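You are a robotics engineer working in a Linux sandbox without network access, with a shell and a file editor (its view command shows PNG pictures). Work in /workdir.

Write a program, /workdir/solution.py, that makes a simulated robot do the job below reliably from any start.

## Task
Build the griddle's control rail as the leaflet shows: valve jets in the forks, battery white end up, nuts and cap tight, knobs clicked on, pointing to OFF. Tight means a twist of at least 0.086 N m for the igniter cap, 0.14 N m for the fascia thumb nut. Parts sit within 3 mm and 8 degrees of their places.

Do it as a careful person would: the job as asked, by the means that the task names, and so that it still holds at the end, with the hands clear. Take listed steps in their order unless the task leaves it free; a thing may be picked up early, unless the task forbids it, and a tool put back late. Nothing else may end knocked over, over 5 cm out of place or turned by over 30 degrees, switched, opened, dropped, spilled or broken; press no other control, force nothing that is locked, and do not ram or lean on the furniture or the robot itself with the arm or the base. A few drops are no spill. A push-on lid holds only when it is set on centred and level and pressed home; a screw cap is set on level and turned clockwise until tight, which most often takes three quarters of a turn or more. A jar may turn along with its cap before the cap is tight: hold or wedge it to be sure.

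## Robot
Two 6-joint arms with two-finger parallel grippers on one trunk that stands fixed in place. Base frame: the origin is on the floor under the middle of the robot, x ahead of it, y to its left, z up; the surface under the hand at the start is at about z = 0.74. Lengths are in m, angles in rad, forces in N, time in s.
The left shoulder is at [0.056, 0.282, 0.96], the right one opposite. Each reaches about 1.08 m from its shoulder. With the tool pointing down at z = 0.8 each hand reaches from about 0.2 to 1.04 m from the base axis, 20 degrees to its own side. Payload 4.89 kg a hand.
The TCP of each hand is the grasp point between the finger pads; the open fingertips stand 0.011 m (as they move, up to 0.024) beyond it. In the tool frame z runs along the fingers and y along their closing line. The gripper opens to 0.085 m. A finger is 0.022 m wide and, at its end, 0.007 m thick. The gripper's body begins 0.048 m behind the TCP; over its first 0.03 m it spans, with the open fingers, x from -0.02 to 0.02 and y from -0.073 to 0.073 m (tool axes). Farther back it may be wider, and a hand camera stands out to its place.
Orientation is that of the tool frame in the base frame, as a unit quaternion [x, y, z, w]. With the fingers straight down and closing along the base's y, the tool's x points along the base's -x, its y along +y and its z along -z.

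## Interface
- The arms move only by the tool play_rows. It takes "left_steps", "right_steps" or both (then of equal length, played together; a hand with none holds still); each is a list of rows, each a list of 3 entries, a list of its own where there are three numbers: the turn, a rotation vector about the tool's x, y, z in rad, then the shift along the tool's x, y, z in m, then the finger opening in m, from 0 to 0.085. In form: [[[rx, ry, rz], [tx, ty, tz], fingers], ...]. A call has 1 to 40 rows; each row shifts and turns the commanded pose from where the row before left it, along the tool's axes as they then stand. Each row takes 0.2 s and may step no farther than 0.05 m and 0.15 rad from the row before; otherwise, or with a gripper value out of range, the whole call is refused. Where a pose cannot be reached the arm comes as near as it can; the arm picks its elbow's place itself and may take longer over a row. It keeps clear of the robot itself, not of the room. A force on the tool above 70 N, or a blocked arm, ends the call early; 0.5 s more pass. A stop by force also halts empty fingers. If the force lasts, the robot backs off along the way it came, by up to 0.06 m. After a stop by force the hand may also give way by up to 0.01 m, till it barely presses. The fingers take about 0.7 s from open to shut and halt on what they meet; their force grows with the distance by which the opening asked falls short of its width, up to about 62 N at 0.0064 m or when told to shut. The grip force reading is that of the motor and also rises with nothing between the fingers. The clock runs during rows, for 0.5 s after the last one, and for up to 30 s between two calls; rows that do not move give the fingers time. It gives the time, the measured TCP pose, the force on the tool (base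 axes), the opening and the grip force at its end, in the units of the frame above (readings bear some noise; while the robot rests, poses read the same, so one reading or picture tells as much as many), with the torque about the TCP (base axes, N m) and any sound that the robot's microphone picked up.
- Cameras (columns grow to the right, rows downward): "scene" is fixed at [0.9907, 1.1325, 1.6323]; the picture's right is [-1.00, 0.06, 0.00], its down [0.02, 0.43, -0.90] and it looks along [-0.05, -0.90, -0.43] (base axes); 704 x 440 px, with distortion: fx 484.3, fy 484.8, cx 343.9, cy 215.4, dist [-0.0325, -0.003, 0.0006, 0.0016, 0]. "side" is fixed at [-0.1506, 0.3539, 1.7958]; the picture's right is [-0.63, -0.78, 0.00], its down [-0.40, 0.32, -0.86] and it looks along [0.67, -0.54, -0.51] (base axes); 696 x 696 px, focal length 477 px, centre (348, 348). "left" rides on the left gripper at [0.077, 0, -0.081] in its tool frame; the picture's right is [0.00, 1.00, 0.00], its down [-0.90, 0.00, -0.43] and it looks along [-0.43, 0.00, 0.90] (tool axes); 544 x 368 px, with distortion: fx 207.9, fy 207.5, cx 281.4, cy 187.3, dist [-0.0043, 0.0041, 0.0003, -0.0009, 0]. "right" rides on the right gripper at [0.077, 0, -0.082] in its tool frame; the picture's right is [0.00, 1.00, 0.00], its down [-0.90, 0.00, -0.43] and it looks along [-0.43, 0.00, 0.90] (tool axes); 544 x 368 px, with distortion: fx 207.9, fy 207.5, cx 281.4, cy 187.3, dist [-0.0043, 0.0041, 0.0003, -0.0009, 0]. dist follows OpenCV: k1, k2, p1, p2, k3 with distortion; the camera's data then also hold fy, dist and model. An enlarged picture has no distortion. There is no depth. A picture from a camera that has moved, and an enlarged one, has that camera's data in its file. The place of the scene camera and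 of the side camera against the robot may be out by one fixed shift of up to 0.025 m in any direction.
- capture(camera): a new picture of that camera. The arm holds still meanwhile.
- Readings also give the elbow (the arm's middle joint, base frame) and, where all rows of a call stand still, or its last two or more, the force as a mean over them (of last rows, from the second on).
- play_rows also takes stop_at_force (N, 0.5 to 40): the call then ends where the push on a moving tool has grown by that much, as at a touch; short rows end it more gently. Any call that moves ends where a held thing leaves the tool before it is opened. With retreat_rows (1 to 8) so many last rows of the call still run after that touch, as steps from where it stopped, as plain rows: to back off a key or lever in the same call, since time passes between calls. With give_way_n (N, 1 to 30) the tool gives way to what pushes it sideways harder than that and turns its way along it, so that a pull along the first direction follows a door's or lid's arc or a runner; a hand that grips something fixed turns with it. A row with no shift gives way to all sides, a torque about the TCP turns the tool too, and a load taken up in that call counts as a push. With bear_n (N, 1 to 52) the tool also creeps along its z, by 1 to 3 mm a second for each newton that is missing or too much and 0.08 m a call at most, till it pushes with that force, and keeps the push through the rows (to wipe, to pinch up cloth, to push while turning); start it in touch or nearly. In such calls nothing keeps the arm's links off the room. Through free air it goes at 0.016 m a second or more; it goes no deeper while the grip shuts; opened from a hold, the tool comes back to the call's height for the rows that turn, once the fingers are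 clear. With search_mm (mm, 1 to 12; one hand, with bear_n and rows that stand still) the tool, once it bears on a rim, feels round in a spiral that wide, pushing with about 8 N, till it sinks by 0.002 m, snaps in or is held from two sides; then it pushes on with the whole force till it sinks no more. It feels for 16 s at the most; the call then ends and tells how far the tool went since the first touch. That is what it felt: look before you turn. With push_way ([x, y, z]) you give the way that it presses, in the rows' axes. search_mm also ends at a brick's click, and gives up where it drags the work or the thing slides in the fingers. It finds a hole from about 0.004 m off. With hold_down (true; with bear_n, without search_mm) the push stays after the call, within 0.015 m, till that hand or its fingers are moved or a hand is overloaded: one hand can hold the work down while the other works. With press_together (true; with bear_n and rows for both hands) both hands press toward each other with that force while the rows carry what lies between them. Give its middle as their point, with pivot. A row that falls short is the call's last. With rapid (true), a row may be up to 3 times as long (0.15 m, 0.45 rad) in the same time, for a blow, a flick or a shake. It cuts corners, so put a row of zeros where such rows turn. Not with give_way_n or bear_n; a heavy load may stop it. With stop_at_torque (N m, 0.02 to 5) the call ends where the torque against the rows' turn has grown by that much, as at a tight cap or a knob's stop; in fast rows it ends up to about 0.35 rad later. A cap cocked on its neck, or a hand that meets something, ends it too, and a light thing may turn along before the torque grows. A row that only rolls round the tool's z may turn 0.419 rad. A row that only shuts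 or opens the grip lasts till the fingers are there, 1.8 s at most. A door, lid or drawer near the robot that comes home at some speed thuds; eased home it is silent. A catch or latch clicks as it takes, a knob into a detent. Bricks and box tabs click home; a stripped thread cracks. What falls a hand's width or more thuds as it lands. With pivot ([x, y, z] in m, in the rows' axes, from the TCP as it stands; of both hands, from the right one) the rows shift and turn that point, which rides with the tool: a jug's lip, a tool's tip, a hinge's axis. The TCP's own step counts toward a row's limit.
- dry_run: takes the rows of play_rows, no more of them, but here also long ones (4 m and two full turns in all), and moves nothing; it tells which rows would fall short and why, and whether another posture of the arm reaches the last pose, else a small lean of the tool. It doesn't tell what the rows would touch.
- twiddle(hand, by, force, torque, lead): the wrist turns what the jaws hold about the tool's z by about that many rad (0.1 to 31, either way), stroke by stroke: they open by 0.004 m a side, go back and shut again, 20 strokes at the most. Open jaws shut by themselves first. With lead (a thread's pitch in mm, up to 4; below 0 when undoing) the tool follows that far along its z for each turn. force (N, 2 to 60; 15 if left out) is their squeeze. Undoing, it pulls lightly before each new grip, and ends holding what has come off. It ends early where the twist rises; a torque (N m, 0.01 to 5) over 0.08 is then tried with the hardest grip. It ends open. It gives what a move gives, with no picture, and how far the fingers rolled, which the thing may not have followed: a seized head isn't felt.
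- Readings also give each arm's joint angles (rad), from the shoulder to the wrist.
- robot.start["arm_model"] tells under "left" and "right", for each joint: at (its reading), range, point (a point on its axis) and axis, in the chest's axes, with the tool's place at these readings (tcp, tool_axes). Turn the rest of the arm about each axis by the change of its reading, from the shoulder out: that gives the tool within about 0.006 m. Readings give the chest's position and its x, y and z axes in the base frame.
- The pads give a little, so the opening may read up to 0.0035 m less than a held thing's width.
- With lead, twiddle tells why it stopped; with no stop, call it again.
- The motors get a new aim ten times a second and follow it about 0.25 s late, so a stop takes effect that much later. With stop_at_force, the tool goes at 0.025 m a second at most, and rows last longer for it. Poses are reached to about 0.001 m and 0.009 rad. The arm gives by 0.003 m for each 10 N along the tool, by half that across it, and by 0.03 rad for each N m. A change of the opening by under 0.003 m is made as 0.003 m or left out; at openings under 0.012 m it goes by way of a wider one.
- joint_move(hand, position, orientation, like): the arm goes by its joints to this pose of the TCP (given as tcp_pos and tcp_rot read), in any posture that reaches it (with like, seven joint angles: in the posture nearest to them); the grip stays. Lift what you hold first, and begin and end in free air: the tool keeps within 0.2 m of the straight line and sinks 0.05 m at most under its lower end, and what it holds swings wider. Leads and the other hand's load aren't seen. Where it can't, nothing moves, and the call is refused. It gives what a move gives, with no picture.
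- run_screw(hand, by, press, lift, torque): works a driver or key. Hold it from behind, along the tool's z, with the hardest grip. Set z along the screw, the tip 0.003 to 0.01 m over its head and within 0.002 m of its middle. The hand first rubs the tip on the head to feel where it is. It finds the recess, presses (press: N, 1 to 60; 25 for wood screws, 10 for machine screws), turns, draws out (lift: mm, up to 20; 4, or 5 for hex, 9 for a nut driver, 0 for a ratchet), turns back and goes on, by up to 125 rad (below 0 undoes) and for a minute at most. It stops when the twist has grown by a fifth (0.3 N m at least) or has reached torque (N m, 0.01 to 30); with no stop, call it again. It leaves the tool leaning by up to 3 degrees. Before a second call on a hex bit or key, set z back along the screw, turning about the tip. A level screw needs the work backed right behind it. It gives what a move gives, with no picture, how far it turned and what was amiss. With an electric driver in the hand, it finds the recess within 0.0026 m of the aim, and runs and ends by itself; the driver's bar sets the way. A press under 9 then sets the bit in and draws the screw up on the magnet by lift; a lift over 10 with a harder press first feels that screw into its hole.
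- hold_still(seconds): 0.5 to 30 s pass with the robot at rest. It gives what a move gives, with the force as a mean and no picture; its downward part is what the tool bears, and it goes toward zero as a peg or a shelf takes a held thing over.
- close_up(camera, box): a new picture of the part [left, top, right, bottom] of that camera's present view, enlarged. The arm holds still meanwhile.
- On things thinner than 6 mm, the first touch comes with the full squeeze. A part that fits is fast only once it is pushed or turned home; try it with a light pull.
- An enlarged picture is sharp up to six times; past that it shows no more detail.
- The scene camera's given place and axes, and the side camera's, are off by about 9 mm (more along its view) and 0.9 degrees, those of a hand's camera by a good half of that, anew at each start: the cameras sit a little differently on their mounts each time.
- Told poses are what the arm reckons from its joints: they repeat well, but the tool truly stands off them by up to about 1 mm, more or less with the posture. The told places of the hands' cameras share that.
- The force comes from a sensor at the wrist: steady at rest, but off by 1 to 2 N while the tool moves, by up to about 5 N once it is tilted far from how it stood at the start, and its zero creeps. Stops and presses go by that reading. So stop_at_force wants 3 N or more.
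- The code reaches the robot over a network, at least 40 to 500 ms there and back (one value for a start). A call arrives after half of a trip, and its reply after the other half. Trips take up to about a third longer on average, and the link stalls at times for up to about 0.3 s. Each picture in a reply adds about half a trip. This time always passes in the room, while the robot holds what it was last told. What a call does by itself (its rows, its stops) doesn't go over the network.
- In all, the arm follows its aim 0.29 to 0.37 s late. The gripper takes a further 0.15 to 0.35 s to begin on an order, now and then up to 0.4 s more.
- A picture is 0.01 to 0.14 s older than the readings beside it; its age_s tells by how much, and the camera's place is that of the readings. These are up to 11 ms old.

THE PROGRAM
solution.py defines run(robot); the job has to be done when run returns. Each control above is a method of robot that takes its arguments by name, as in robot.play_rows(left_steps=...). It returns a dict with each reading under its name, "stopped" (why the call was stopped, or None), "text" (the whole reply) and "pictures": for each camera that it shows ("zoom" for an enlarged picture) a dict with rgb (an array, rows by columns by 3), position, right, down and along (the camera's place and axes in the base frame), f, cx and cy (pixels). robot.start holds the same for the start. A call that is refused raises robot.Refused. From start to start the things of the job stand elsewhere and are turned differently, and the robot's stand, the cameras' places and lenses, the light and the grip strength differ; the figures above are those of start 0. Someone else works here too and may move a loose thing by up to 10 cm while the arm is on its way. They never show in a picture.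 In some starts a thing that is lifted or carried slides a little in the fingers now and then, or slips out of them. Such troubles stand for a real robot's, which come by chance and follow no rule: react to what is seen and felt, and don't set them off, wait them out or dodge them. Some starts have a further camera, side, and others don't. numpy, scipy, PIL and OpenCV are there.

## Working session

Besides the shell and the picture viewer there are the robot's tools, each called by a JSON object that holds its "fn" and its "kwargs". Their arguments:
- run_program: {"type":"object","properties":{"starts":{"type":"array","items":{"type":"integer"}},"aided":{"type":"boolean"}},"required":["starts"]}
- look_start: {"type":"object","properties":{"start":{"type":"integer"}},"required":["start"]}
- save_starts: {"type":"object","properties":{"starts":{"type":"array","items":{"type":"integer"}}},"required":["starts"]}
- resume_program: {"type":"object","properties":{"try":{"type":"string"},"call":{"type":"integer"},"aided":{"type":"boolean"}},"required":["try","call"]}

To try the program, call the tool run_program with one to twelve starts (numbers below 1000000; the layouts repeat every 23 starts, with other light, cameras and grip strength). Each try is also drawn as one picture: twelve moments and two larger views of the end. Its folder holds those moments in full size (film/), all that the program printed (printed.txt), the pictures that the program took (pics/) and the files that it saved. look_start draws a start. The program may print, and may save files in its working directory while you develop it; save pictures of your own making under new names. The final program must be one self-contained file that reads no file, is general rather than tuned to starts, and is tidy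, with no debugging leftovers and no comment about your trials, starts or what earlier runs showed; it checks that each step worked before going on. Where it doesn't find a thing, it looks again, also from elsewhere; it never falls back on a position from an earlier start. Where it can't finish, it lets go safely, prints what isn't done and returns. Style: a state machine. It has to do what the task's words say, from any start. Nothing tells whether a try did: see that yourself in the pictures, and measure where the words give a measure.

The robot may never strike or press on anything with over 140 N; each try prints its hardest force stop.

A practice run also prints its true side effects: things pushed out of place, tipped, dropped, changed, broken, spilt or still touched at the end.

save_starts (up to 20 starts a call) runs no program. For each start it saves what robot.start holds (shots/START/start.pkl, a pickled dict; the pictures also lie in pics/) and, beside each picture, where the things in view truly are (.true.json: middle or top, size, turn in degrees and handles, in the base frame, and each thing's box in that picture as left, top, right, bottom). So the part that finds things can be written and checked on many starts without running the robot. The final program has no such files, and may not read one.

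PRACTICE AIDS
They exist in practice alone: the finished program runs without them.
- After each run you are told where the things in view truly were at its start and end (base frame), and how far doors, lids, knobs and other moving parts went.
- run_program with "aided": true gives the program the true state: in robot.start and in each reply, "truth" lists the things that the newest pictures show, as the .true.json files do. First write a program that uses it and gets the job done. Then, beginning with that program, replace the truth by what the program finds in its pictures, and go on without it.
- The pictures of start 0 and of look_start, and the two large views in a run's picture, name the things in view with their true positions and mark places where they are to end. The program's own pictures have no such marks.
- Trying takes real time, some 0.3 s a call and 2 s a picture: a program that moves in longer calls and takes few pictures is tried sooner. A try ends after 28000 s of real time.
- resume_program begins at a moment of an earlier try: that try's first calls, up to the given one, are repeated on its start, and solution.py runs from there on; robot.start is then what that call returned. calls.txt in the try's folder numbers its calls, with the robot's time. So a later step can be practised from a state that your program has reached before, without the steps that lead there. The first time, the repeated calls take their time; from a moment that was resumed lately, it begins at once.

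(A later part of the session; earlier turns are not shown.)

```bash
cd /workdir/dev; cat src/80_assemble.py src/90_job.py
```

```text
# --------------------------------------------------------------------------
# Putting parts in their places
# --------------------------------------------------------------------------

SEATED, SLIDING_FORCE = 4.5 * MM, 10
# How high over its seat a part may come to rest before it is screwed or pressed home.
RESTS = {"nut": 11 * MM, "cap": 8 * MM, "knob": 7 * MM}
# A thread's pitch and its length, and the twist that counts as tight.
THREADS = {"nut": (1 * MM, 6 * MM, 0.14), "cap": (2 * MM, 4 * MM, 0.086)}


def check_assembly(crew):
    """Looks at both ends of the rail and at its middle, to know how it stands before the fascia goes on."""
    bench, views = crew.bench, []
    for y in (0.12, -0.12):
        point = carry(bench.rail, (0, y, 0.06))
        views += crew.close_views(point, 0.085, count=1)
    track_assembly(bench, views, bench.rail[:3, 3], slack(1e-4, 0.02, 0.005, 0.001), (5, 3, 2, 1.3, 0.8, 0.6))


def present(crew, move):
    """Holds the part beside and above its seat, measures both in one picture, and returns the seat."""
    arm, bench, kind, seat = move.arm, crew.bench, move.part.kind, move.target
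    tool = seat @ inverse(arm.held.frame)
    aside = -0.09 * seat[:3, 0] if kind.name == "fascia" else -0.03 * tool[:3, 0]
    hover = shifted(tool, (kind.entry + HOVER) * Z + aside)
    hover[:3, 3] = arm.kinematics.drawn_in(hover[:3, 3], hover[:3, 2])[0]
    crew.travel(arm, hover)
    view = arm.look(kind.shape.surround(arm.tool @ arm.held.frame, 0.012), ball(seat[:3, 3] + 0.01 * Z, 0.04))
    measure_hold(arm, view)
    held, before = (kind.shape, view.tool @ arm.held.frame), bench.rail
    snap("present", view, bench.assembly() + [held])  #dev
    seat = track_assembly(bench, [view], seat[:3, 3], slack(1e-4, 0.0005, 0.003, 0.001), (4, 3, 2, 1.3, 0.8, 0.6),
                          [held]) @ seat
    move.target = bench.rail @ inverse(before) @ move.target
    if kind.name != "fascia":
        shape, frame = counterpart(bench, seat)
        others = [held] + [body for body in bench.assembly() if body[1] is not frame]
        lifted = [(shape, shifted(frame, (seat - move.target)[:3, 3]))]
        motion = displacement(lifted, pose(None, seat[:3, 3]), [view], slack(1e-4, 1e-4, 0.001, 1e-5),
                              (1.3, 0.8, 0.6), others)
        trace("counterpart", tw(seat, motion @ seat))  #dev
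        seat = motion @ seat
    snap("present", view, bench.assembly() + [held])  #dev
    return seat


def counterpart(bench, seat):
    """The body that a part meets at its seat: a valve or the barrel, or else the rail."""
    below = [part for part in bench.fitted if part.kind.name in ("valve", "barrel")
             and np.linalg.norm((part.frame - seat)[:2, 3]) < 0.01]
    return below[0].body if below else (RAIL, bench.rail)


def height_over(arm, seat):
    return float(((arm.tool @ arm.held.frame)[:3, 3] - seat[:3, 3]) @ Z)


def lower(arm, seat, depth):
    """Brings the held part over its seat and down until it touches, or to that height above the seat."""
    tool = aligned(arm, seat)
    arm.go(shifted(tool, max(arm.aim[2, 3] - tool[2, 3], 0) * Z))
    arm.go(shifted(tool, (arm.held.kind.entry + 0.006) * Z))
    arm.follow([shifted(tool, (arm.held.kind.entry + 0.005) * Z)])
    return arm.touch(shifted(tool, depth * Z), 4, step=0.002)


def is_down(arm, seat, height):
    """Whether the held part is that low over its seat. One that seems too high may only have slid in the fingers."""
    if height_over(arm, seat) > height:
        check_hold(arm)
    trace("height", hh(arm, seat))  #dev
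    return height_over(arm, seat) < height


def press(arm, force):
    """Goes on down until the held part bears with that force."""
    for _ in range(3):
        arm.bear(force, rows=6)
        if arm.force[2] > 0.6 * force:
            return


def ease(arm):
    arm.bear(2, rows=6)


def sink(arm, seat, height):
    """Lets the held part slide down to that height over its seat, feeling for the way in where it has to."""
    lower(arm, seat, -3 * MM)
    trace("touch", hh(arm, seat))  #dev
    press(arm, SLIDING_FORCE)
    if is_down(arm, seat, height):
        return True
    arm.bear(SLIDING_FORCE, search_mm=4)
    press(arm, SLIDING_FORCE)
    return is_down(arm, seat, height)


def drop_in(arm, seat):
    """Feeds the battery into the barrel as far as the fingers allow."""
    drop = arm.held.kind.drop
    if lower(arm, seat, drop) and not is_down(arm, seat, drop + 8 * MM):
        arm.bear(5, search_mm=3)
        ease(arm)
    return is_down(arm, seat, drop + 8 * MM)


def insert(arm, seat):
    """Lets the held part down into its place, as far as it goes unturned and unpressed. True if it got there."""
    if arm.held.kind.drop:
        return drop_in(arm, seat)
    down = sink(arm, seat, RESTS.get(arm.held.kind.name, SEATED))
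    ease(arm)
    return down or "snap" in arm.heard


def recentre(arm, tool):
    """Takes the open fingers back to the thread's axis."""
    arm.follow(arm.sweep(arm.aim, tool))


def regrip(arm, seat, height):
    """Lets go of a nut or the cap at that height over its seat and sets the fingers evenly round it."""
    kind, tool = arm.held.kind, aligned(arm, seat)
    tool = pose(swing(tool[:3, 2], -Z) @ tool[:3, :3], seat[:3, 3] + fitting_grips(kind)[0].tool[2, 3] * Z)
    tool = tool @ pose(None, -arm.off_centre * Y)
    arm.set_fingers(opening_for(arm.width, MARGINS[0]))
    recentre(arm, shifted(tool, height * Z))
    arm.held = Part(kind, inverse(tool) @ seat)


def tighten(arm, upright, wanted):
    """Turns on with the hardest grip until the wrist feels the wanted twist. Returns the most that it felt."""
    opening, twists = arm.opening, []
    for _ in range(3):
        arm.set_fingers(0)
        unloaded = arm.moment[2]
        for _ in range(5):
            arm.play([arm.aim @ pose(turn(Z, angle)) for angle in (0.06, 0.12, 0.18)], loaded=True)
            twists.append(arm.moment[2] - unloaded)
            if len(twists) > 1 and min(twists[-2:]) > wanted:
                break
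        arm.set_fingers(opening)
        recentre(arm, upright)
        trace("twists", np.round(twists, 2))  #dev
        if min(twists[-2:]) > wanted:
            break
    return sorted(twists)[-2]


def screw_home(arm, seat):
    """Turns a nut or the cap that rests on its thread until it is tight. One that binds early is undone again."""
    pitch, length, tight = THREADS[arm.held.kind.name]
    height = min(height_over(arm, seat), length)
    regrip(arm, seat, max(height, 1.5 * MM))
    lowest = aligned(arm, seat)
    for _ in range(4):
        turns = np.clip(height / pitch + 1, 1.5, 3)
        stopped = arm.twiddle(by=2 * np.pi * turns, force=15, torque=tight, lead=pitch / MM)
        height -= pitch * abs(arm.reply["fingers rolled"]) / (2 * np.pi)
        upright = shifted(lowest, max(height, 1.5 * MM) * Z)
        recentre(arm, upright)
        trace("twiddled", hh(arm, seat), height)  #dev
        if stopped and height < 1.2 * MM:
            break
    if height < 1.2 * MM and tighten(arm, upright, tight + 0.05) > tight:
        return True
    unscrew(arm, pitch)
    return False


def unscrew(arm, pitch):
    """Undoes a nut or the cap until it is off its thread and in the fingers."""
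    replies = (arm.twiddle(by=-31, force=30, lead=-pitch / MM) for _ in range(5))
    if "come off" not in next(filter(None, replies), ""):
        raise Setback(f"the {arm.held.kind.name} does not come off its thread")
    arm.set_fingers(0)


def click_home(arm, _seat):
    """Presses a knob onto its stem until it snaps on. Where nothing is heard, a light pull tells whether it did."""
    for force in (22, 34, 44, 52):
        if "snap" not in arm.heard:
            arm.bear(force, rows=6)
    trace("pressed", hh(arm, _seat), arm.heard)  #dev
    ease(arm)
    return "snap" in arm.heard or arm.touch(shifted(arm.aim, 8 * MM * Z), 4, step=0.001)


FASTENINGS = {"nut": screw_home, "cap": screw_home, "knob": click_home}


def as_seen(part, views, bench, heights=(0,)):
    """A part where the views show it best: in its place, or at about one of some heights over it."""
    shape, seat = part.body
    others = bench.bodies(without=[part])
    freedom = slack(0.02, 0.05, 0.002, 0.002)
    frames = [respun(shape, fit(shape, shifted(seat, height * Z), views, freedom, others=others), views, others)
              for height in heights]
    best = max((Part(part.kind, frame, edge_support(shape, frame, views, others)) for frame in frames),
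               key=lambda seen: seen.score)
    trace("after", round(best.score, 2), tw(seat, best.frame))  #dev
    snap("after", views[0], [best.body] + others)  #dev
    return best


def is_seated(part, seat):
    offset = (part.frame - seat)[:3, 3]
    return (part.score > FAIR_SCORE and np.linalg.norm(offset[:2]) < 2.5 * MM and abs(offset[2]) < 3.5 * MM
            and np.linalg.norm(turn_between(seat, part.frame) * [1, 1, part.kind.period > 0]) < 0.075)


def take_hold(crew, move, part):
    """Shuts the fingers on a part that is on the rail."""
    move.arm.opening = opening_for(move.grip.width, MARGINS[1])
    crew.travel(move.arm, backed(part.frame @ move.grip.tool, STANDOFF))
    close_on(move.arm, part, move.grip, MARGINS[1])


def turn_to_off(crew, move, knob):
    """Turns a knob that has snapped on askew until it points the right way."""
    arm = move.arm
    take_hold(crew, move, knob)
    turned = arm.aim @ pose(turn(Z, -turn_between(knob.frame, move.target)[2]))
    arm.play(arm.line(arm.aim, turned) + [turned], loaded=True, stop_at_torque=0.2)
    let_go(arm, MARGINS[1])


# --------------------------------------------------------------------------
# The job
# --------------------------------------------------------------------------

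MOST_SETBACKS, MOST_ATTEMPTS, MOST_MOVES = 8, 3, 8
Stage = enum.IntEnum("Stage", "LOOSE LINED_UP INSERTED FASTENED")


class Job:
    """The state machine. Each state is a method that returns the next one; a setback leads to recover."""

    def __init__(self, robot):
        self.robot, self.crew = robot, Crew(robot)
        self.move = self.seat = self.seen = None
        self.stage = Stage.LOOSE  # how far the part of that move has come
        self.unchecked = None  # that part, while it is taken to be in its place but has not been seen there
        self.setbacks = self.attempts = self.moves = 0  # since a part was last fitted

    def run(self):
        state = self.look_round
        while state is not None:
            trace("STATE", state.__name__)  #dev
            try:
                state = state()
            except Exception as setback:  # a refused call or a picture that fits nothing counts as one too
                print(f"{state.__name__}: {setback}")
                trace("SETBACK", setback if isinstance(setback, Setback) else "UNEXPECTED " + __import__("traceback").format_exc())  #dev
                self.setbacks += 1
                state = self.recover if self.setbacks <= MOST_SETBACKS else self.give_up

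    def undone(self):
        bench = self.crew.bench
        return [kind for kind in KINDS.values() if bench is None or bench.open_seats(kind)]

    def look_round(self):
        crew, views = self.crew, self.crew.survey()
        if crew.bench is None:
            crew.find_bench(views)
        else:
            find_assembly(crew.bench, views)
        crew.take_stock(views, thorough=self.setbacks > 1)
        for p in crew.bench.loose: trace("HAVE", describe(p))  #dev
        truth_of(self.robot, "")  #dev
        return self.examine if self.unchecked else self.choose

    def choose(self):
        if not self.undone():
            return self.finish
        self.moves, self.attempts = self.moves + 1, 0
        if self.moves > MOST_MOVES + self.setbacks:
            self.moves = 0
            raise Setback("moving parts about leads nowhere")
        self.move = plan_step(self.crew, self.undone()[0])
        trace("MOVE", describe(self.move.part), isinstance(self.move, Move) and (self.move.arm.hand, self.move.final, self.move.margin), self.move.target[:3, 3])  #dev
        return self.haul if isinstance(self.move, Haul) else self.pick

    def haul(self):
        carry_out(self.crew, self.move)
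        return self.choose

    def pick(self):
        move = self.move
        if move.part.kind.name == "fascia":
            before = self.crew.bench.rail
            check_assembly(self.crew)
            move.target = self.crew.bench.rail @ inverse(before) @ move.target
        pick_up(self.crew, move)
        return self.line_up if move.final else self.set_down

    def set_down(self):
        put_down(self.crew, self.move.arm, self.move.target)
        return self.choose

    def line_up(self):
        self.seat, self.stage = present(self.crew, self.move), Stage.LINED_UP
        return self.insert

    def insert(self):
        return self.fasten if insert(self.move.arm, self.seat) else self.draw_back

    def fasten(self):
        self.stage, fastening = Stage.INSERTED, FASTENINGS.get(self.move.part.kind.name)
        return self.draw_back if fastening and not fastening(self.move.arm, self.seat) else self.release

    def draw_back(self):
        """Lifts the part off its place for another attempt, unless the rail would come along."""
        arm, kind = self.move.arm, self.move.part.kind
        self.stage, self.attempts = Stage.LINED_UP, self.attempts + 1
        if arm.touch(shifted(arm.aim, (kind.entry + HOVER - height_over(arm, self.seat)) * Z), 8):
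            self.stage = Stage.INSERTED
            raise Setback(f"the {kind.name} is stuck at its place")
        if self.attempts >= MOST_ATTEMPTS:
            raise Setback(f"the {kind.name} does not go into its place")
        return self.line_up

    def release(self):
        self.stage = Stage.FASTENED
        let_go(self.move.arm, MARGINS[1])
        self.take_as_placed()
        return self.verify

    def verify(self):
        """Looks at the part from where the hand stands."""
        part = self.unchecked
        view = self.move.arm.look(part.kind.shape.surround(part.frame, 0.02))
        truth_of(self.robot, self.move.part.kind.name, "rail")  #dev
        return self.tick_off if is_seated(as_seen(part, [view], self.crew.bench), part.frame) else self.examine

    def examine(self):
        """In doubt, looks at the part's place from two sides, and at the rail too."""
        bench, part, kind = self.crew.bench, self.unchecked, self.unchecked.kind
        views = list(self.crew.close_views(part.centre, 0.08, arm=self.move.arm))
        track_assembly(bench, views, part.centre, slack(1e-4, 0.02, 0.005, 0.001), (6, 4, 3, 2, 1.3, 0.8, 0.6))
        self.seen, self.move.target = as_seen(part, views, bench, np.arange(0, kind.entry, 3 * MM)), part.frame
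        fast = self.stage is Stage.FASTENED or kind.name not in FASTENINGS
        if fast and is_seated(self.seen, part.frame):
            return self.tick_off
        self.attempts += 1
        if self.seen.score < FAIR_SCORE or self.attempts > MOST_ATTEMPTS:
            self.take_as_loose()
            raise Setback(f"the {kind.name} is not seen in its place")
        spun = part.frame @ pose(turn(Z, turn_between(part.frame, self.seen.frame)[2]))
        return self.turn_knob if fast and kind.name == "knob" and is_seated(self.seen, spun) else self.take_again

    def turn_knob(self):
        turn_to_off(self.crew, self.move, self.seen)
        return self.verify

    def take_again(self):
        """Takes hold of a part that rests at its place, to fasten it or to put it in anew."""
        move, offset = self.move, (self.seen.frame - self.move.target)[:3, 3]
        take_hold(self.crew, move, self.seen)
        self.take_as_loose()
        self.seat = shifted(move.target, offset * [1, 1, 0])
        return self.fasten if offset[2] < RESTS.get(move.part.kind.name, -np.inf) else self.draw_back

    def tick_off(self):
        trace("DONE", self.move.part.kind.name)  #dev
        save_state(self.crew, f"state{len(self.crew.bench.fitted)}.pk")  #dev
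        self.unchecked, self.stage = None, Stage.LOOSE
        self.setbacks = self.moves = 0
        return self.choose

    def recover(self):
        """Frees the hands and looks round anew. A part that had come as far as its place may have stayed there."""
        self.free_hands()
        if self.unchecked:
            self.attempts += 1
            if self.attempts > MOST_ATTEMPTS:
                self.take_as_loose()
        elif self.stage is not Stage.LOOSE:
            self.attempts = 0
            self.take_as_placed()
        return self.look_round

    def take_as_placed(self):
        self.unchecked = Part(self.move.part.kind, self.move.target)
        self.crew.bench.fitted.append(self.unchecked)

    def take_as_loose(self):
        self.crew.bench.fitted.remove(self.unchecked)
        self.unchecked, self.stage = None, Stage.LOOSE

    def free_hands(self):
        """Lifts the hands. A part that is in its place is left there, any other is put back where it was taken."""
        reply = self.robot.hold_still(seconds=0.5)
        for arm in self.crew.arms:
            arm.resync(reply)
            if self.stage >= Stage.INSERTED and arm is self.move.arm and (arm.held or not arm.opening):
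                let_go(arm, MARGINS[1])
            if arm.held:
                held, arm.held = arm.held, None
                arm.set_fingers(0)
                arm.held = held if arm.width > EMPTY_WIDTH else None
            if arm.held:
                home = self.move.part.frame @ self.move.grip.tool
                if np.linalg.norm((arm.tool - home)[:2, 3]) > 0.015:
                    lift(arm)
                    self.crew.travel(arm, shifted(home, 0.05 * Z))
                leave(arm)
            lift(arm)

    def finish(self):
        for arm in self.crew.arms:
            self.crew.park(arm)
        print("The control rail is built.")

    def give_up(self):
        last_steps = [functools.partial(action, arm) for action in (leave, self.crew.park) for arm in self.crew.arms]
        for step in (self.free_hands, *last_steps):
            try:
                step()
            except Exception as setback:
                print(f"give_up: {setback}")
        print("Not done: " + ", ".join(kind.name for kind in self.undone()))


def run(robot):
    robot = Logged(robot)  #dev
    Job(robot).run()
```

```bash
cd /workdir/runs/052_start222; ls; cat printed.txt | tail -30; grep -n "SAVED state8" log.txt; awk '/SAVED state8/{f=1} f' log.txt | cut -c1-260 | head -120
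```

```text
after_129.jpg
after_149.jpg
after_170.jpg
after_218.jpg
after_236.jpg
after_284.jpg
after_315.jpg
after_347.jpg
calls.txt
film
film.png
hold_104.pk
hold_120.pk
hold_140.pk
hold_158.pk
hold_164.pk
hold_179.pk
hold_193.pk
hold_209.pk
hold_227.pk
hold_272.pk
hold_278.pk
hold_293.pk
hold_325.pk
log.txt
pics
present_120.jpg
present_140.jpg
present_158.jpg
present_209.jpg
present_227.jpg
present_272.jpg
present_293.jpg
present_325.jpg
printed.txt
refound_113.jpg
refound_133.jpg
refound_151.jpg
refound_172.jpg
refound_186.jpg
refound_202.jpg
refound_220.jpg
refound_241.jpg
refound_265.jpg
refound_286.jpg
refound_318.jpg
refound_349.jpg
refound_375.jpg
refound_97.jpg
solution.py
start.pk
state1.pk
state2.pk
state3.pk
state4.pk
state5.pk
state6.pk
state7.pk
state8.pk
pick: the battery slipped from the fingers
set_down: the battery slipped from the fingers
choose: no loose battery is known
choose: no loose battery is known
choose: no loose battery is known
choose: no loose battery is known
choose: no loose battery is known
choose: no loose battery is known
choose: no loose battery is known
Not done: battery, cap, knob
608:[347] SAVED state8.pk
[347] SAVED state8.pk
[347] STATE choose
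[347] MOVE battery [668.  -29.3 747. ] yaw 177.9 tilt 90.0 s 0.88 ('right', False, 0.004) [ 0.7586 -0.0782  0.7526]
[347] STATE pick
[348]    . 24 r  [608.9 -27.9 813.9] F [-2.3 -0.8 -0.5] M [ 0.14 -0.32  0.13] w 0.0244 
[349]    * close_up right t=None
[349] refound battery [667.8 -29.3 746.9] yaw 178.7 tilt 90.3 s 0.91 [-0.1388  0.0182 -0.0671]
[350]    . 2 r  [611.9 -28.3 810. ] F [-2.8 -0.4 -0.7] M [ 0.07 -0.35  0.1 ] w 0.0244 
[351]    > 13 r {'stop_at_force': 5} [654.7 -29.4 768.4] F [-2.8 -0.2 -0.4] M [ 0.07 -0.34  0.07] w 0.0244 
[352]    . 2 r  [654.7 -29.6 768.1] F [-2.9 -0.3 -0.7] M [ 0.09 -0.37  0.09] w 0.0244 
[353]    . 1 r  [654.1 -28.7 768. ] F [-2.5 -0.3 -0.6] M [ 0.07 -0.37  0.07] w 0.0136 
[353] shut 0.0138 0.0136
[353] overhung False
[354]    > 7 r {'stop_at_force': 11} [654.9 -29.5 798. ] F [-2.5 -0.2 -0.9] M [ 0.08 -0.37  0.05] w 0.0 stopped in row 7 (right hand): the held thing left the tool
[354] SETBACK the battery slipped from the fingers
[354] STATE recover
[355]    > hold_still r {'seconds': 0.5} [654.9 -29.6 798. ] F [-2.7 -0.2 -1.1] M [ 0.08 -0.41  0.05] w 0.0 
[356]    . 1 r  [654.9 -29.6 798. ] F [-2.4 -0.4 -0.7] M [ 0.1  -0.34  0.08] w 0.0 
[357]    . 7 r  [654.7 -29.8 847.8] F [-2.3 -0.2 -1.4] M [ 0.08 -0.37  0.08] w 0.0 
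[357] STATE look_round
[358]    . 27 r  [ 480.5 -599.6 1049.8] F [1.  0.5 0.1] M [-0.06  0.12 -0.01] w 0.0 
[359]    . 12 l  [ 830.4  474.1 1048.3] F [ 0.5 -0.3  0.3] M [ 0.04  0.07 -0.01] w 0.0853 
[360]    * close_up left t=None
[361]    . 7 l  [ 831.2  213.4 1048.7] F [ 0.7 -0.1 -0.3] M [ 0.01  0.1  -0.01] w 0.0853 
[362]    * close_up left t=None
[363]    . 13 l  [ 478.6  598.8 1051.1] F [ 0.7 -0.4  0.1] M [ 0.06  0.1  -0.01] w 0.0853 
[364]    . 16 r  [ 778.3   34.5 1047.9] F [0.5 0.1 0.1] M [-0.02  0.04  0.02] w 0.0848 
[365]    * close_up right t=None
[366]    . 6 r  [ 830.5 -183.8 1048.6] F [1.1 0.2 0.2] M [-0.03  0.12  0.01] w 0.0848 
[367]    * close_up right t=None
[368]    . 7 r  [ 829.8 -434.  1048.3] F [0.4 0.7 0.3] M [-0.12  0.06 -0.01] w 0.0848 
[369]    * close_up right t=None
[369] track 0.73 [-0.   -0.   -0.01 -0.64 -0.41  0.15]
[369] still there knob [ 759.  -354.8  765.3] yaw -165.0 tilt 0.0 s 0.81 0.7799
[369] still there knob [ 951.  -438.3  765.2] yaw -66.2 tilt 0.0 s 0.79 0.8192
[369] still there knob [ 908.  -351.1  765. ] yaw -60.1 tilt 0.0 s 0.80 0.8087
[369] still there knob [ 816.8 -517.2  753.7] yaw 69.5 tilt 0.0 s 0.80 0.8327
[369] still there cap [760.8 -17.7 765.9] yaw -17.0 tilt 0.0 s 0.87 0.8009
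[370]    . 12 r  [678.1 -29.  868.5] F [0.9 0.1 0. ] M [-0.02  0.08  0.  ] w 0.0848 
[371]    * close_up right t=None
[372]    . 10 r  [662.9 -71.3 867.9] F [ 0.9  0.6 -0.1] M [-0.08  0.12 -0.01] w 0.0848 
[373]    * close_up right t=None
[373] inspect [ 0.674  -0.03    0.7526] ['battery'] battery [666.5 -30.5 747.4] yaw 176.9 tilt 90.0 s 0.88
[373] HAVE knob [ 759.  -354.8  765.3] yaw -165.0 tilt 0.0 s 0.81
[373] HAVE knob [ 951.  -438.3  765.2] yaw -66.2 tilt 0.0 s 0.79
[373] HAVE knob [ 908.  -351.1  765. ] yaw -60.1 tilt 0.0 s 0.80
[373] HAVE knob [ 816.8 -517.2  753.7] yaw 69.5 tilt 0.0 s 0.80
[373] HAVE cap [760.8 -17.7 765.9] yaw -17.0 tilt 0.0 s 0.87
[373] HAVE battery [666.5 -30.5 747.4] yaw 176.9 tilt 90.0 s 0.88
[373] truth []
[373] STATE choose
[373] MOVE battery [666.5 -30.5 747.4] yaw 176.9 tilt 90.0 s 0.88 ('right', False, 0.004) [ 0.7461 -0.0782  0.7526]
[373] STATE pick
[374]    . 15 r  [607.5 -26.7 814.4] F [-2.3 -0.7 -0.4] M [ 0.13 -0.3   0.11] w 0.0252 
[375]    * close_up right t=None
[375] refound battery [666.5 -30.4 747.3] yaw 178.6 tilt 90.3 s 0.90 [ 0.0579  0.1882 -0.0914]
[376]    . 2 r  [611.4 -27.4 809.8] F [-2.5 -0.3 -0.3] M [ 0.1  -0.3   0.09] w 0.0252 
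[377]    > 12 r {'stop_at_force': 5} [653.7 -30.1 768. ] F [-2.7 -0.3 -0.4] M [ 0.07 -0.3   0.09] w 0.0252 
[378]    . 2 r  [653.6 -29.9 768.3] F [-2.7 -0.2 -0.7] M [ 0.07 -0.33  0.08] w 0.0252 
[379]    . 1 r  [653.6 -29.9 768.3] F [-2.9 -0.3 -0.3] M [ 0.08 -0.33  0.1 ] w 0.0136 
[379] shut 0.0138 0.0136
[379] overhung False
[380]    > 7 r {'stop_at_force': 11} [653.6 -29.9 797.1] F [-2.3 -0.2 -1.1] M [ 0.06 -0.35  0.05] w 0.0136 
[380] STATE set_down
[381]    > 21 r  [687.8 -57.3 808.3] F [-3.3 -0.2 -0.9] M [ 0.06 -0.45 -0.02] w 0.0 stopped in row 10 (right hand): the held thing left the tool
[381] SETBACK the battery slipped from the fingers
[381] STATE recover
[382]    > hold_still r {'seconds': 0.5} [687.7 -57.2 808.1] F [-2.9 -0.5 -1. ] M [ 0.09 -0.41  0.02] w 0.0 heard: thud, thud
[383]    . 1 r  [687.7 -57.2 808.1] F [-3.1 -0.4 -1.1] M [ 0.08 -0.43  0.  ] w 0.0 heard: thud, thud
[384]    . 7 r  [687.9 -57.2 858.6] F [-2.9 -0.8 -1.4] M [ 0.11 -0.44  0.04] w 0.0 
[384] STATE look_round
[385]    . 19 r  [ 478.5 -600.9 1048.7] F [0.4 0.7 0.4] M [-0.1   0.05  0.01] w 0.0 
[386]    . 12 l  [ 750.7  274.3 1048.5] F [-0.1  0.2  0.2] M [-0.03 -0.01 -0.01] w 0.0853 
[387]    * close_up left t=None
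[388]    . 7 l  [ 750.4   13.  1048.2] F [0.3 0.3 0.4] M [-0.04  0.06 -0.02] w 0.0853 
[389]    * close_up left t=None
[390]    . 15 l  [ 479.7  600.3 1049. ] F [ 0.3 -0.4  0. ] M [0.06 0.04 0.  ] w 0.0853 
[391]    . 13 r  [ 750.1 -133.8 1047.5] F [0.8 0.2 0. ] M [-0.05  0.1   0.03] w 0.0853 
[392]    * close_up right t=None
[393]    . 7 r  [ 749.8 -384.5 1048.4] F [0.4 0.6 0.3] M [-0.1   0.03  0.  ] w 0.0853 
[394]    * close_up right t=None
[395]    . 7 r  [ 749.3 -633.9 1048.4] F [0.5 0.5 0.1] M [-0.06  0.06  0.  ] w 0.0853 
[396]    * close_up right t=None
[396] track 0.73 [ 0.   -0.    0.1   0.32  0.06  0.44]
[396] still there knob [ 759.  -354.8  765.3] yaw -165.0 tilt 0.0 s 0.81 0.7899
[396] still there knob [ 951.  -438.3  765.2] yaw -66.2 tilt 0.0 s 0.79 0.7543
[396] still there knob [ 908.  -351.1  765. ] yaw -60.1 tilt 0.0 s 0.80 0.7759
[396] still there knob [ 816.8 -517.2  753.7] yaw 69.5 tilt 0.0 s 0.80 0.7793
[396] still there cap [760.8 -17.7 765.9] yaw -17.0 tilt 0.0 s 0.87 0.8229
[397]    . 12 r  [ 851.3 -256.7  956.5] F [0.3 0.2 0.1] M [-0.04  0.03  0.02] w 0.0853 
[398]    * close_up right t=None
[399]    . 10 r  [ 835.3 -297.8  932.6] F [0.7 0.5 0.1] M [-0.07  0.06  0.01] w 0.0853 
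[400]    * close_up right t=None
[400] inspect [ 0.8465 -0.257   0.8414] ['battery'] none
[401]    . 10 r  [ 850.  -208.6  957.1] F [ 0.7 -0.2 -0.1] M [0.03 0.09 0.01] w 0.0853 
[402]    * close_up right t=None
[403]    . 10 r  [ 835.  -249.9  932.7] F [0.7 0.1 0.4] M [-0.03  0.09  0.  ] w 0.0853 
[404]    * close_up right t=None
[404] inspect [ 0.8466 -0.209   0.8414] ['battery'] none
[405]    . 10 r  [ 851.  -161.1  956.8] F [ 0.6 -0.3  0.2] M [0.02 0.04 0.02] w 0.0853 
[406]    * close_up right t=None
[407]    . 10 r  [ 835.6 -202.2  933.1] F [0.8 0.3 0.5] M [-0.08  0.09  0.02] w 0.0853 
[408]    * close_up right t=None
[408] inspect [ 0.8467 -0.161   0.8414] ['battery'] none
[409]    . 10 r  [ 850.8 -112.8  957.4] F [ 0.5 -0.2 -0.1] M [0.   0.04 0.  ] w 0.0853 
[410]    * close_up right t=None
[411]    . 10 r  [ 835.6 -154.4  933.3] F [0.8 0.3 0.3] M [-0.06  0.09 -0.02] w 0.0853 
[412]    * close_up right t=None
[412] inspect [ 0.8469 -0.113   0.8414] ['battery'] none
[413]    . 10 r  [851.2 -65.3 956.6] F [0.4 0.1 0.1] M [-0.04  0.01  0.  ] w 0.0853 
[414]    * close_up right t=None
[415]    . 10 r  [ 835.7 -106.3  932.6] F [0.9 0.2 0.3] M [-0.03  0.13  0.02] w 0.0853 
[416]    * close_up right t=None
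[416] inspect [ 0.847  -0.065   0.8414] ['battery'] none
[417]    . 3 r  [835.  -57.6 932.8] F [ 0.9 -0.2  0.2] M [ 0.02  0.1  -0.03] w 0.0853 
[418]    * close_up right t=None
[419]    . 15 r  [812.2   7.1 932.7] F [ 0.5 -0.3  0.3] M [0.04 0.05 0.02] w 0.0853 
[420]    * close_up right t=None
[420] inspect [ 0.8471 -0.017   0.8414] ['battery'] none
[421]    . 17 r  [ 478.8 -599.8 1049.2] F [0.5 0.4 0.3] M [-0.05  0.07  0.01] w 0.0853 
```

```bash
cd /workdir/dev; cat src/60_arm.py; cat src/25_parts.py
```

```text
# --------------------------------------------------------------------------
# Arms
# --------------------------------------------------------------------------

EMPTY_WIDTH = 3 * MM


class Arm:
    """One arm with its gripper and camera. It keeps track of the pose last commanded."""

    ROW_SHIFT, ROW_TURN, ROW_ROLL, MOST_ROWS = 0.048, 0.145, 0.4, 40

    def __init__(self, robot, hand):
        self.robot, self.hand = robot, hand
        self.kinematics = Kinematics(robot.start, hand)
        self.reply = robot.start
        self.aim, self.doubt = self.tool, 1.0
        self.opening = min(self.reply[hand + "_opening"], WIDE_OPEN)
        self.camera = Camera(robot.start["pictures"][hand], self.tool)
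        self.side = 1 if hand == "left" else -1
        self.held = None  # a part, with its pose in the tool's frame
        self.off_centre = 0.0  # how far along the tool's y the camera shows the middle between the fingers
        self.heard = ""  # the sounds since the fingers last took hold

    @property
    def tool(self):
        return pose(Rotation.from_quat(self.reply[self.hand + "_tcp_rot"]).as_matrix(),
                    self.reply[self.hand + "_tcp_pos"])

    @property
    def width(self):
        return self.reply[self.hand + "_opening"]

    @property
    def force(self):
        return np.array(self.reply[self.hand + "_ft_force"])

    @property
    def moment(self):
        return np.array(self.reply[self.hand + "_moment"])

    def bodies(self, tool):
        held = [(self.held.kind.shape, tool @ self.held.frame)] if self.held else []
        return [(gripper_shape(self.width if self.held else self.opening), tool)] + held

    def rows(self, path):
        """The rows that lead through poses, which are then taken as commanded."""
        rows = []
        for target in path:
            shift = self.aim[:3, :3].T @ (target[:3, 3] - self.aim[:3, 3])
            spin = turn_between(self.aim, target)
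            rows.append([spin.round(7).tolist(), shift.round(7).tolist(), float(self.opening)])
            self.aim = target
        return {self.hand + "_steps": rows}

    def resync(self, reply):
        """After a call that moved the commanded pose by itself, goes on from the measured one."""
        self.reply = reply
        self.aim, self.doubt = self.tool, 25.0

    def take_note(self, reply):
        self.reply = reply
        self.heard += reply["text"].partition("heard:")[2].partition("\n")[0]
        if self.held and (self.width < EMPTY_WIDTH or "left the tool" in (reply["stopped"] or "")):
            raise Setback(f"the {self.held.kind.name} slipped from the fingers")

    def play(self, path, loaded=False, **options):
        """Runs through poses, one to a row. Returns why it was stopped, or None."""
        for first in range(0, len(path), self.MOST_ROWS):
            self.take_note(self.robot.play_rows(**self.rows(path[first:first + self.MOST_ROWS]), **options))
            if self.reply["stopped"] or "bear_n" in options:
                self.resync(self.reply)
                return self.reply["stopped"]
        if not loaded:
            gain = 1.0 if gap(self.aim, self.tool) > 3 * MM else self.doubt / (self.doubt + 1)
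            self.aim = blend(self.aim, self.tool, gain)
            self.doubt = self.doubt * (1 - gain) + 0.02 if gain < 1 else 1.0
        return None

    def _rows_needed(self, start, end, step):
        spin = turn_between(start, end)
        only_roll = gap(start, end) < 1e-9 and np.hypot(spin[0], spin[1]) < 1e-9
        return max(gap(start, end) / step, np.linalg.norm(spin) / (self.ROW_ROLL if only_roll else self.ROW_TURN))

    def line(self, start, end, step=ROW_SHIFT):
        count = max(1, int(np.ceil(self._rows_needed(start, end, step))))
        return [blend(start, end, (i + 1) / count) for i in range(count)]

    def _resample(self, corners):
        """Evenly spaced rows along a dense chain of poses."""
        costs = np.cumsum([0] + [max(gap(a, b) / self.ROW_SHIFT, np.linalg.norm(turn_between(a, b)) / self.ROW_TURN)
                                 for a, b in zip(corners, corners[1:])])
        marks = np.linspace(0, costs[-1], max(1, int(np.ceil(costs[-1]))) + 1)[1:]
        places = np.interp(marks, costs + 1e-9 * np.arange(len(costs)), np.arange(len(costs)))
        return [blend(corners[min(int(p), len(corners) - 2)], corners[min(int(p), len(corners) - 2) + 1],
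                      p - min(int(p), len(corners) - 2)) for p in places[:-1]] + [corners[-1]]

    def sweep(self, start, end):
        """Rows from one pose to another that stay within reach and within the wrist's range."""
        kinematics = self.kinematics
        rolls = kinematics.roll(start), kinematics.roll(end)
        lean = Rotation.from_matrix(swing(start[:3, 2], end[:3, 2])).as_rotvec()
        count = int(max(gap(start, end) / 0.03, abs(rolls[1] - rolls[0]) / 0.15, np.linalg.norm(lean) / 0.15)) + 1
        between = [kinematics.rolled(start[:3, 3] + s * (end[:3, 3] - start[:3, 3]), turn(lean, s) @ start[:3, 2],
                                     rolls[0] + s * (rolls[1] - rolls[0])) for s in np.arange(1, count) / count]
        return self._resample([start] + between + [end])

    def raised(self, tool, level):
        if tool[2, 3] >= level:
            return tool
        position, _ = self.kinematics.drawn_in(np.array([tool[0, 3], tool[1, 3], level]), tool[:3, 2])
        return pose(tool[:3, :3], position)

    def follow(self, path):
        """Runs through poses in free air."""
        target = path[-1]
        for _ in range(2):
            if self.play(path + [target]):
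                raise Setback(f"the {self.hand} arm was stopped on its way: {self.reply['stopped']}")
            if gap(self.tool, target) < 3 * MM:
                return
            path = self.line(self.aim, target)
        raise Setback(f"the {self.hand} arm fell short of its aim")

    def go(self, target, step=ROW_SHIFT):
        self.follow(self.line(self.aim, target, step))

    def go_over(self, target, level):
        """Up to a level, across, and down to the target."""
        corners = [self.aim, self.raised(self.aim, level), self.raised(target, level), target]
        self.follow([row for start, end in zip(corners, corners[1:]) if start is not end
                     for row in self.sweep(start, end)])

    def touch(self, target, force, step=0.003):
        """Moves straight toward the target until it feels the force. True if it did."""
        return self.play(self.line(self.aim, target, step), stop_at_force=force) is not None

    def bear(self, force, rows=3, **options):
        """Pushes straight down with a steady force."""
        return self.play([self.aim] * rows, bear_n=force, push_way=(-self.aim[2, :3]).round(5).tolist(), **options)

    def set_fingers(self, opening):
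        self.opening = float(np.clip(opening, 0, WIDE_OPEN))
        self.play([self.aim], loaded=True)

    def twiddle(self, **options):
        """Turns what is between the fingers, stroke by stroke. Returns why it was stopped, or None."""
        self.take_note(self.robot.twiddle(hand=self.hand, **options))
        self.resync(self.reply)
        self.opening = min(self.width, WIDE_OPEN)
        return self.reply["stopped"]

    def look(self, *clouds, box=None):
        """An enlarged picture that holds clouds of points, or of a box in the camera's view."""
        if box is None:
            box = self.camera.box_round(self.tool, np.vstack(clouds))
        picture = self.robot.close_up(camera=self.hand, box=box)["pictures"]["zoom"]
        return View(picture, self.camera, self.width)


# --------------------------------------------------------------------------
# The parts. Each frame has its origin under the part's middle; on the finished rail all frames are
# parallel, with x toward the forks and y toward the gas inlet.
# --------------------------------------------------------------------------

SOCKETS = (145, 80, -80, -145)
POSTS = (195, -195)
BOARD_HEIGHT = 12 * MM
WIDE_OPEN = 85 * MM
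BOARD_SPAN, NAME_PLATE = ((-150, 180), (-420, 420)), ((-149, -130), (316, 420))
BAR_SPAN, FASCIA_SPAN = ((-16, 16), (-210, 210)), ((-29, 29), (-215, 215))
BAR_TOP, FASCIA_END, FASCIA_TOP, FASCIA_UNDERSIDE, DIAL_PITCH = 39 * MM, 215 * MM, 10.8 * MM, 9.3 * MM, 65 * MM


def rail_pieces():
    pieces = [block("black", *BAR_SPAN, (15, 39), 1.0),
              block("steel", (-16, 16), (-16, 16), (39, 51)),
              lathe("brass", (210, 11), (220, 11), at=(0, 0, 27), axis=Y, sides=6, outlined=False),
              lathe("brass", (220, 7), (236, 7), at=(0, 0, 27), axis=Y, sides=12, outlined=False)]
    for side in (-1, 1):
        pieces += [stroke((13.8 * side, -13, 51), (13.8 * side, 13, 51)),
                   stroke((-13, 13.8 * side, 51), (13, 13.8 * side, 51)),
                   block("steel", (-50, 50), (170 * side - 14.7, 170 * side + 14.7), (0, 3))]
    for y in SOCKETS:
        pieces += [lathe("brass", (39, 11.9), (51, 11.9), at=(0, y, 0)), rim(6.6, (0, y, 50)), rim(7.7, (0, y, 51)),
                   block("steel", (24.3, 31.7), (y + 5.7, y + 8.7), (39, 61.3)),
                   block("steel", (24.3, 31.7), (y - 8.7, y - 5.7), (39, 61.3)),
                   block("steel", (16, 32), (y - 9, y + 9), (36, 39), outlined=False)]
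    for y in POSTS:
        pieces += [lathe("steel", (39, 8), (75, 8), at=(0, y, 0)),
                   lathe("steel", (75, 2.8), (91.2, 2.8), (92, 2.0), at=(0, y, 0), sides=12)]
    return pieces


def fascia_pieces():
    pieces = [block("sage", *FASCIA_SPAN, (0, 10.8)), rim(11.4, (0, 0, 10.8))]
    for y in SOCKETS:
        pieces += [rim(5.5, (0, y, 10.8)), rim(28, (0, y, 10.8))]
    return pieces + [rim(3.5, (0, y, 10.8)) for y in POSTS]


RAIL = Shape(*rail_pieces(), spacing=2)
FASCIA = Shape(*fascia_pieces(), spacing=3, most_per_edge=28,
               hollow=Shape(block("other", (-27, 27), (-216, 216), (-1, 9)), spacing=20))
MAT = Shape(block("mat", *(np.array(BOARD_SPAN) + (2, -2)), (-0.4, 0)), spacing=12)
VALVE = Shape(lathe("brass", (0, 5.5), (0.8, 6.3), (11, 6.3)),
              block("brass", (-10.9, 10.9), (-10.9, 10.9), (11, 33), 1.8),
              lathe("brass", (33, 4), (60.3, 4), (61.3, 3), sides=16),
              lathe("brass", (11, 4.4), (32, 4.4), at=(0, 0, 17), axis=X, sides=16),
              lathe("brass", (32.6, 4.8), (40.8, 4.8), at=(0, 0, 17), axis=X, sides=16))
BARREL = Shape(block("black", (-13, 13), (-13, 13), (0, 12)),
               lathe("black", (12, 13.5), (33.2, 13.5), (34, 12.7)),
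               lathe("black", (34, 10.5), (52.2, 10.5), (52.9, 9.8)), rim(8.4, (0, 0, 52.9)))
BATTERY = Shape(lathe("green", (0, 6.95), (35, 6.95)), lathe("white", (35, 6.95), (47.9, 6.95), (48.4, 6.45)),
                lathe("steel", (48.4, 2.5), (50, 2.5), sides=12))
CAP = Shape(lathe("black", (0, 14.6), (21.8, 14.6), (22.7, 13.8)),
            lathe("red", (22.7, 11.1), (24.5, 11.1), (27.5, 8.1)), rim(11.3, (0, 0, 0), -Z))
NUT = Shape(lathe("steel", (0, 5.9), (4, 5.9)), lathe("steel", (4, 10.75), (13.5, 10.75)),
            rim(3.25, (0, 0, 13.5)), rim(3.5, (0, 0, 0), -Z))
KNOB = Shape(lathe("brown", (0, 17.9), (4.8, 17.9), (6.5, 16.1)),
             lathe("brown", (6.5, 12.1), (23.2, 12.1), (25.2, 10.1)),
             block("brown", (9, 19.2), (-4.4, 4.4), (6, 23.3), 1.3),
             block("white", (0, 11.5), (-1.6, 1.6), (25.2, 25.7)),
             block("white", (12, 18), (-1.6, 1.6), (23.3, 23.8)), rim(4.6, (0, 0, 0), -Z))
STANDS = Shape(*[lathe("beech", (0, 14.4), (12, 14.4), at=(x, y, 0), sides=16)
                 for x, y in itertools.product((-70, 30), (280, 355))],
               lathe("beech", (0, 14.9), (14, 14.9), at=(-105, 70, 0), sides=16), spacing=3)


@dataclass(frozen=True, eq=False)
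class Kind:
    name: str
    shape: Shape
    places: tuple      # the (y, z) of each one on the finished rail
    period: float      # the turn about its axis that leaves it the same, or zero if any turn does
    telltales: tuple   # the materials that give it away in a picture
    fingertips: tuple  # how far down it the fingers may reach to put it in its place
    azimuths: tuple    # and from which sides
    entry: float       # how far above its place it first meets its counterpart
    drop: float = 0.0  # how far above its place it is let go
    leans: tuple = (0,)  # how far the tool may lean against its axis
    standing: tuple = (0,)  # the tilts at which it may be let go to end up standing
    lying: float = np.pi / 2  # its tilt when it lies on its side


KINDS = {kind.name: kind for kind in (
    Kind("barrel", BARREL, ((0, 39),), np.pi / 2, ("black",), (16,), (0, np.pi / 6, np.pi / 3), 12 * MM),
    Kind("valve", VALVE, tuple((y, 40) for y in SOCKETS), 2 * np.pi, ("brass",), (14,), (0, np.pi), 11 * MM),
    Kind("fascia", FASCIA, ((0, 66),), 2 * np.pi, (), (1.6,), (np.pi / 2, -np.pi / 2), 35 * MM,
         leans=(0, 0.2, -0.2)),
    Kind("nut", NUT, tuple((y, 77) for y in POSTS), 0.0, ("steel", "white"), (3.5,), (0,), 15 * MM),
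    Kind("battery", BATTERY, ((0, 52),), 0.0, ("green", "white"), (36,), (0,), 40 * MM, 7 * MM),
    Kind("cap", CAP, ((0, 82),), 0.0, ("black", "red"), (6, 13.7), (0,), 14 * MM),
    Kind("knob", KNOB, tuple((y, 81) for y in SOCKETS), 2 * np.pi, ("brown",), (9, 13.7),
         tuple(side + turned for turned in (np.pi / 16, -np.pi / 16) for side in (0, np.pi)), 21 * MM,
         standing=(0, 0.3, 0.55), lying=np.radians(111)))}


@dataclass(eq=False)
class Part:
    kind: Kind
    frame: np.ndarray
    score: float = 0.0

    @property
    def body(self):
        return self.kind.shape, self.frame

    @property
    def centre(self):
        return carry(self.frame, self.kind.shape.centre)

    @property
    def tilt(self):
        return angle_between(self.frame[:3, 2], Z)

    def distances(self, points):
        return self.kind.shape.depths(carry(inverse(self.frame), points))


def fingertip(opening):
    """How far the fingertips stand beyond the TCP."""
    return np.sqrt(0.0575 ** 2 - (opening / 2 - 0.0055) ** 2) - 0.0332


def link(width, *corners):
    """A flat link of the gripper from its (y, z) outline."""
    return Solid(np.array([(x, y, z) for x in (-width, width) for y, z in corners]) * MM, "black", False)


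@functools.cache
def _gripper(opening, fingers_only):
    pad, tip = opening / 2, fingertip(opening * MM) / MM
    knee = 55.2 + 6.9 * opening / 85, -63.5 - 23.8 * opening / 85
    pieces = [block("black", (-31, 31), (-38, 38), (-95, -65), 8, False),
              lathe("black", (-240, 52), (-80, 52), sides=12, outlined=False),
              Solid(np.array([(x, y, z) for x, z in ((56, -87), (97, -68), (108, -92), (66, -112), (35, -125))
                              for y in (-45, 45)]) * MM, "other", False)]
    for side in (-1, 1):
        outlines = [(11, (pad, tip), (pad + 7.3, tip), (pad + 8.5, tip - 38), (pad, tip - 38)),
                    (13.5, (pad + 5, tip - 20), (pad + 12, tip - 22), (pad + 31, tip - 48), (pad + 28, tip - 57),
                     (pad + 2, tip - 48)),
                    (19.5, (pad + 2, tip - 42), (pad + 12, tip - 40), (20, -80), (8, -76)),
                    (9, (pad + 21, tip - 52), (pad + 30, tip - 46), (knee[0] + 7, knee[1]), (knee[0], knee[1] - 7),
                     (30, -90))]
        pieces += [link(width, *[(side * y, z) for y, z in corners]) for width, *corners in outlines]
    return Shape(*pieces[3 * fingers_only:], spacing=5)


def gripper_shape(opening, fingers_only=False):
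    return _gripper(round(opening / MM), fingers_only)
```

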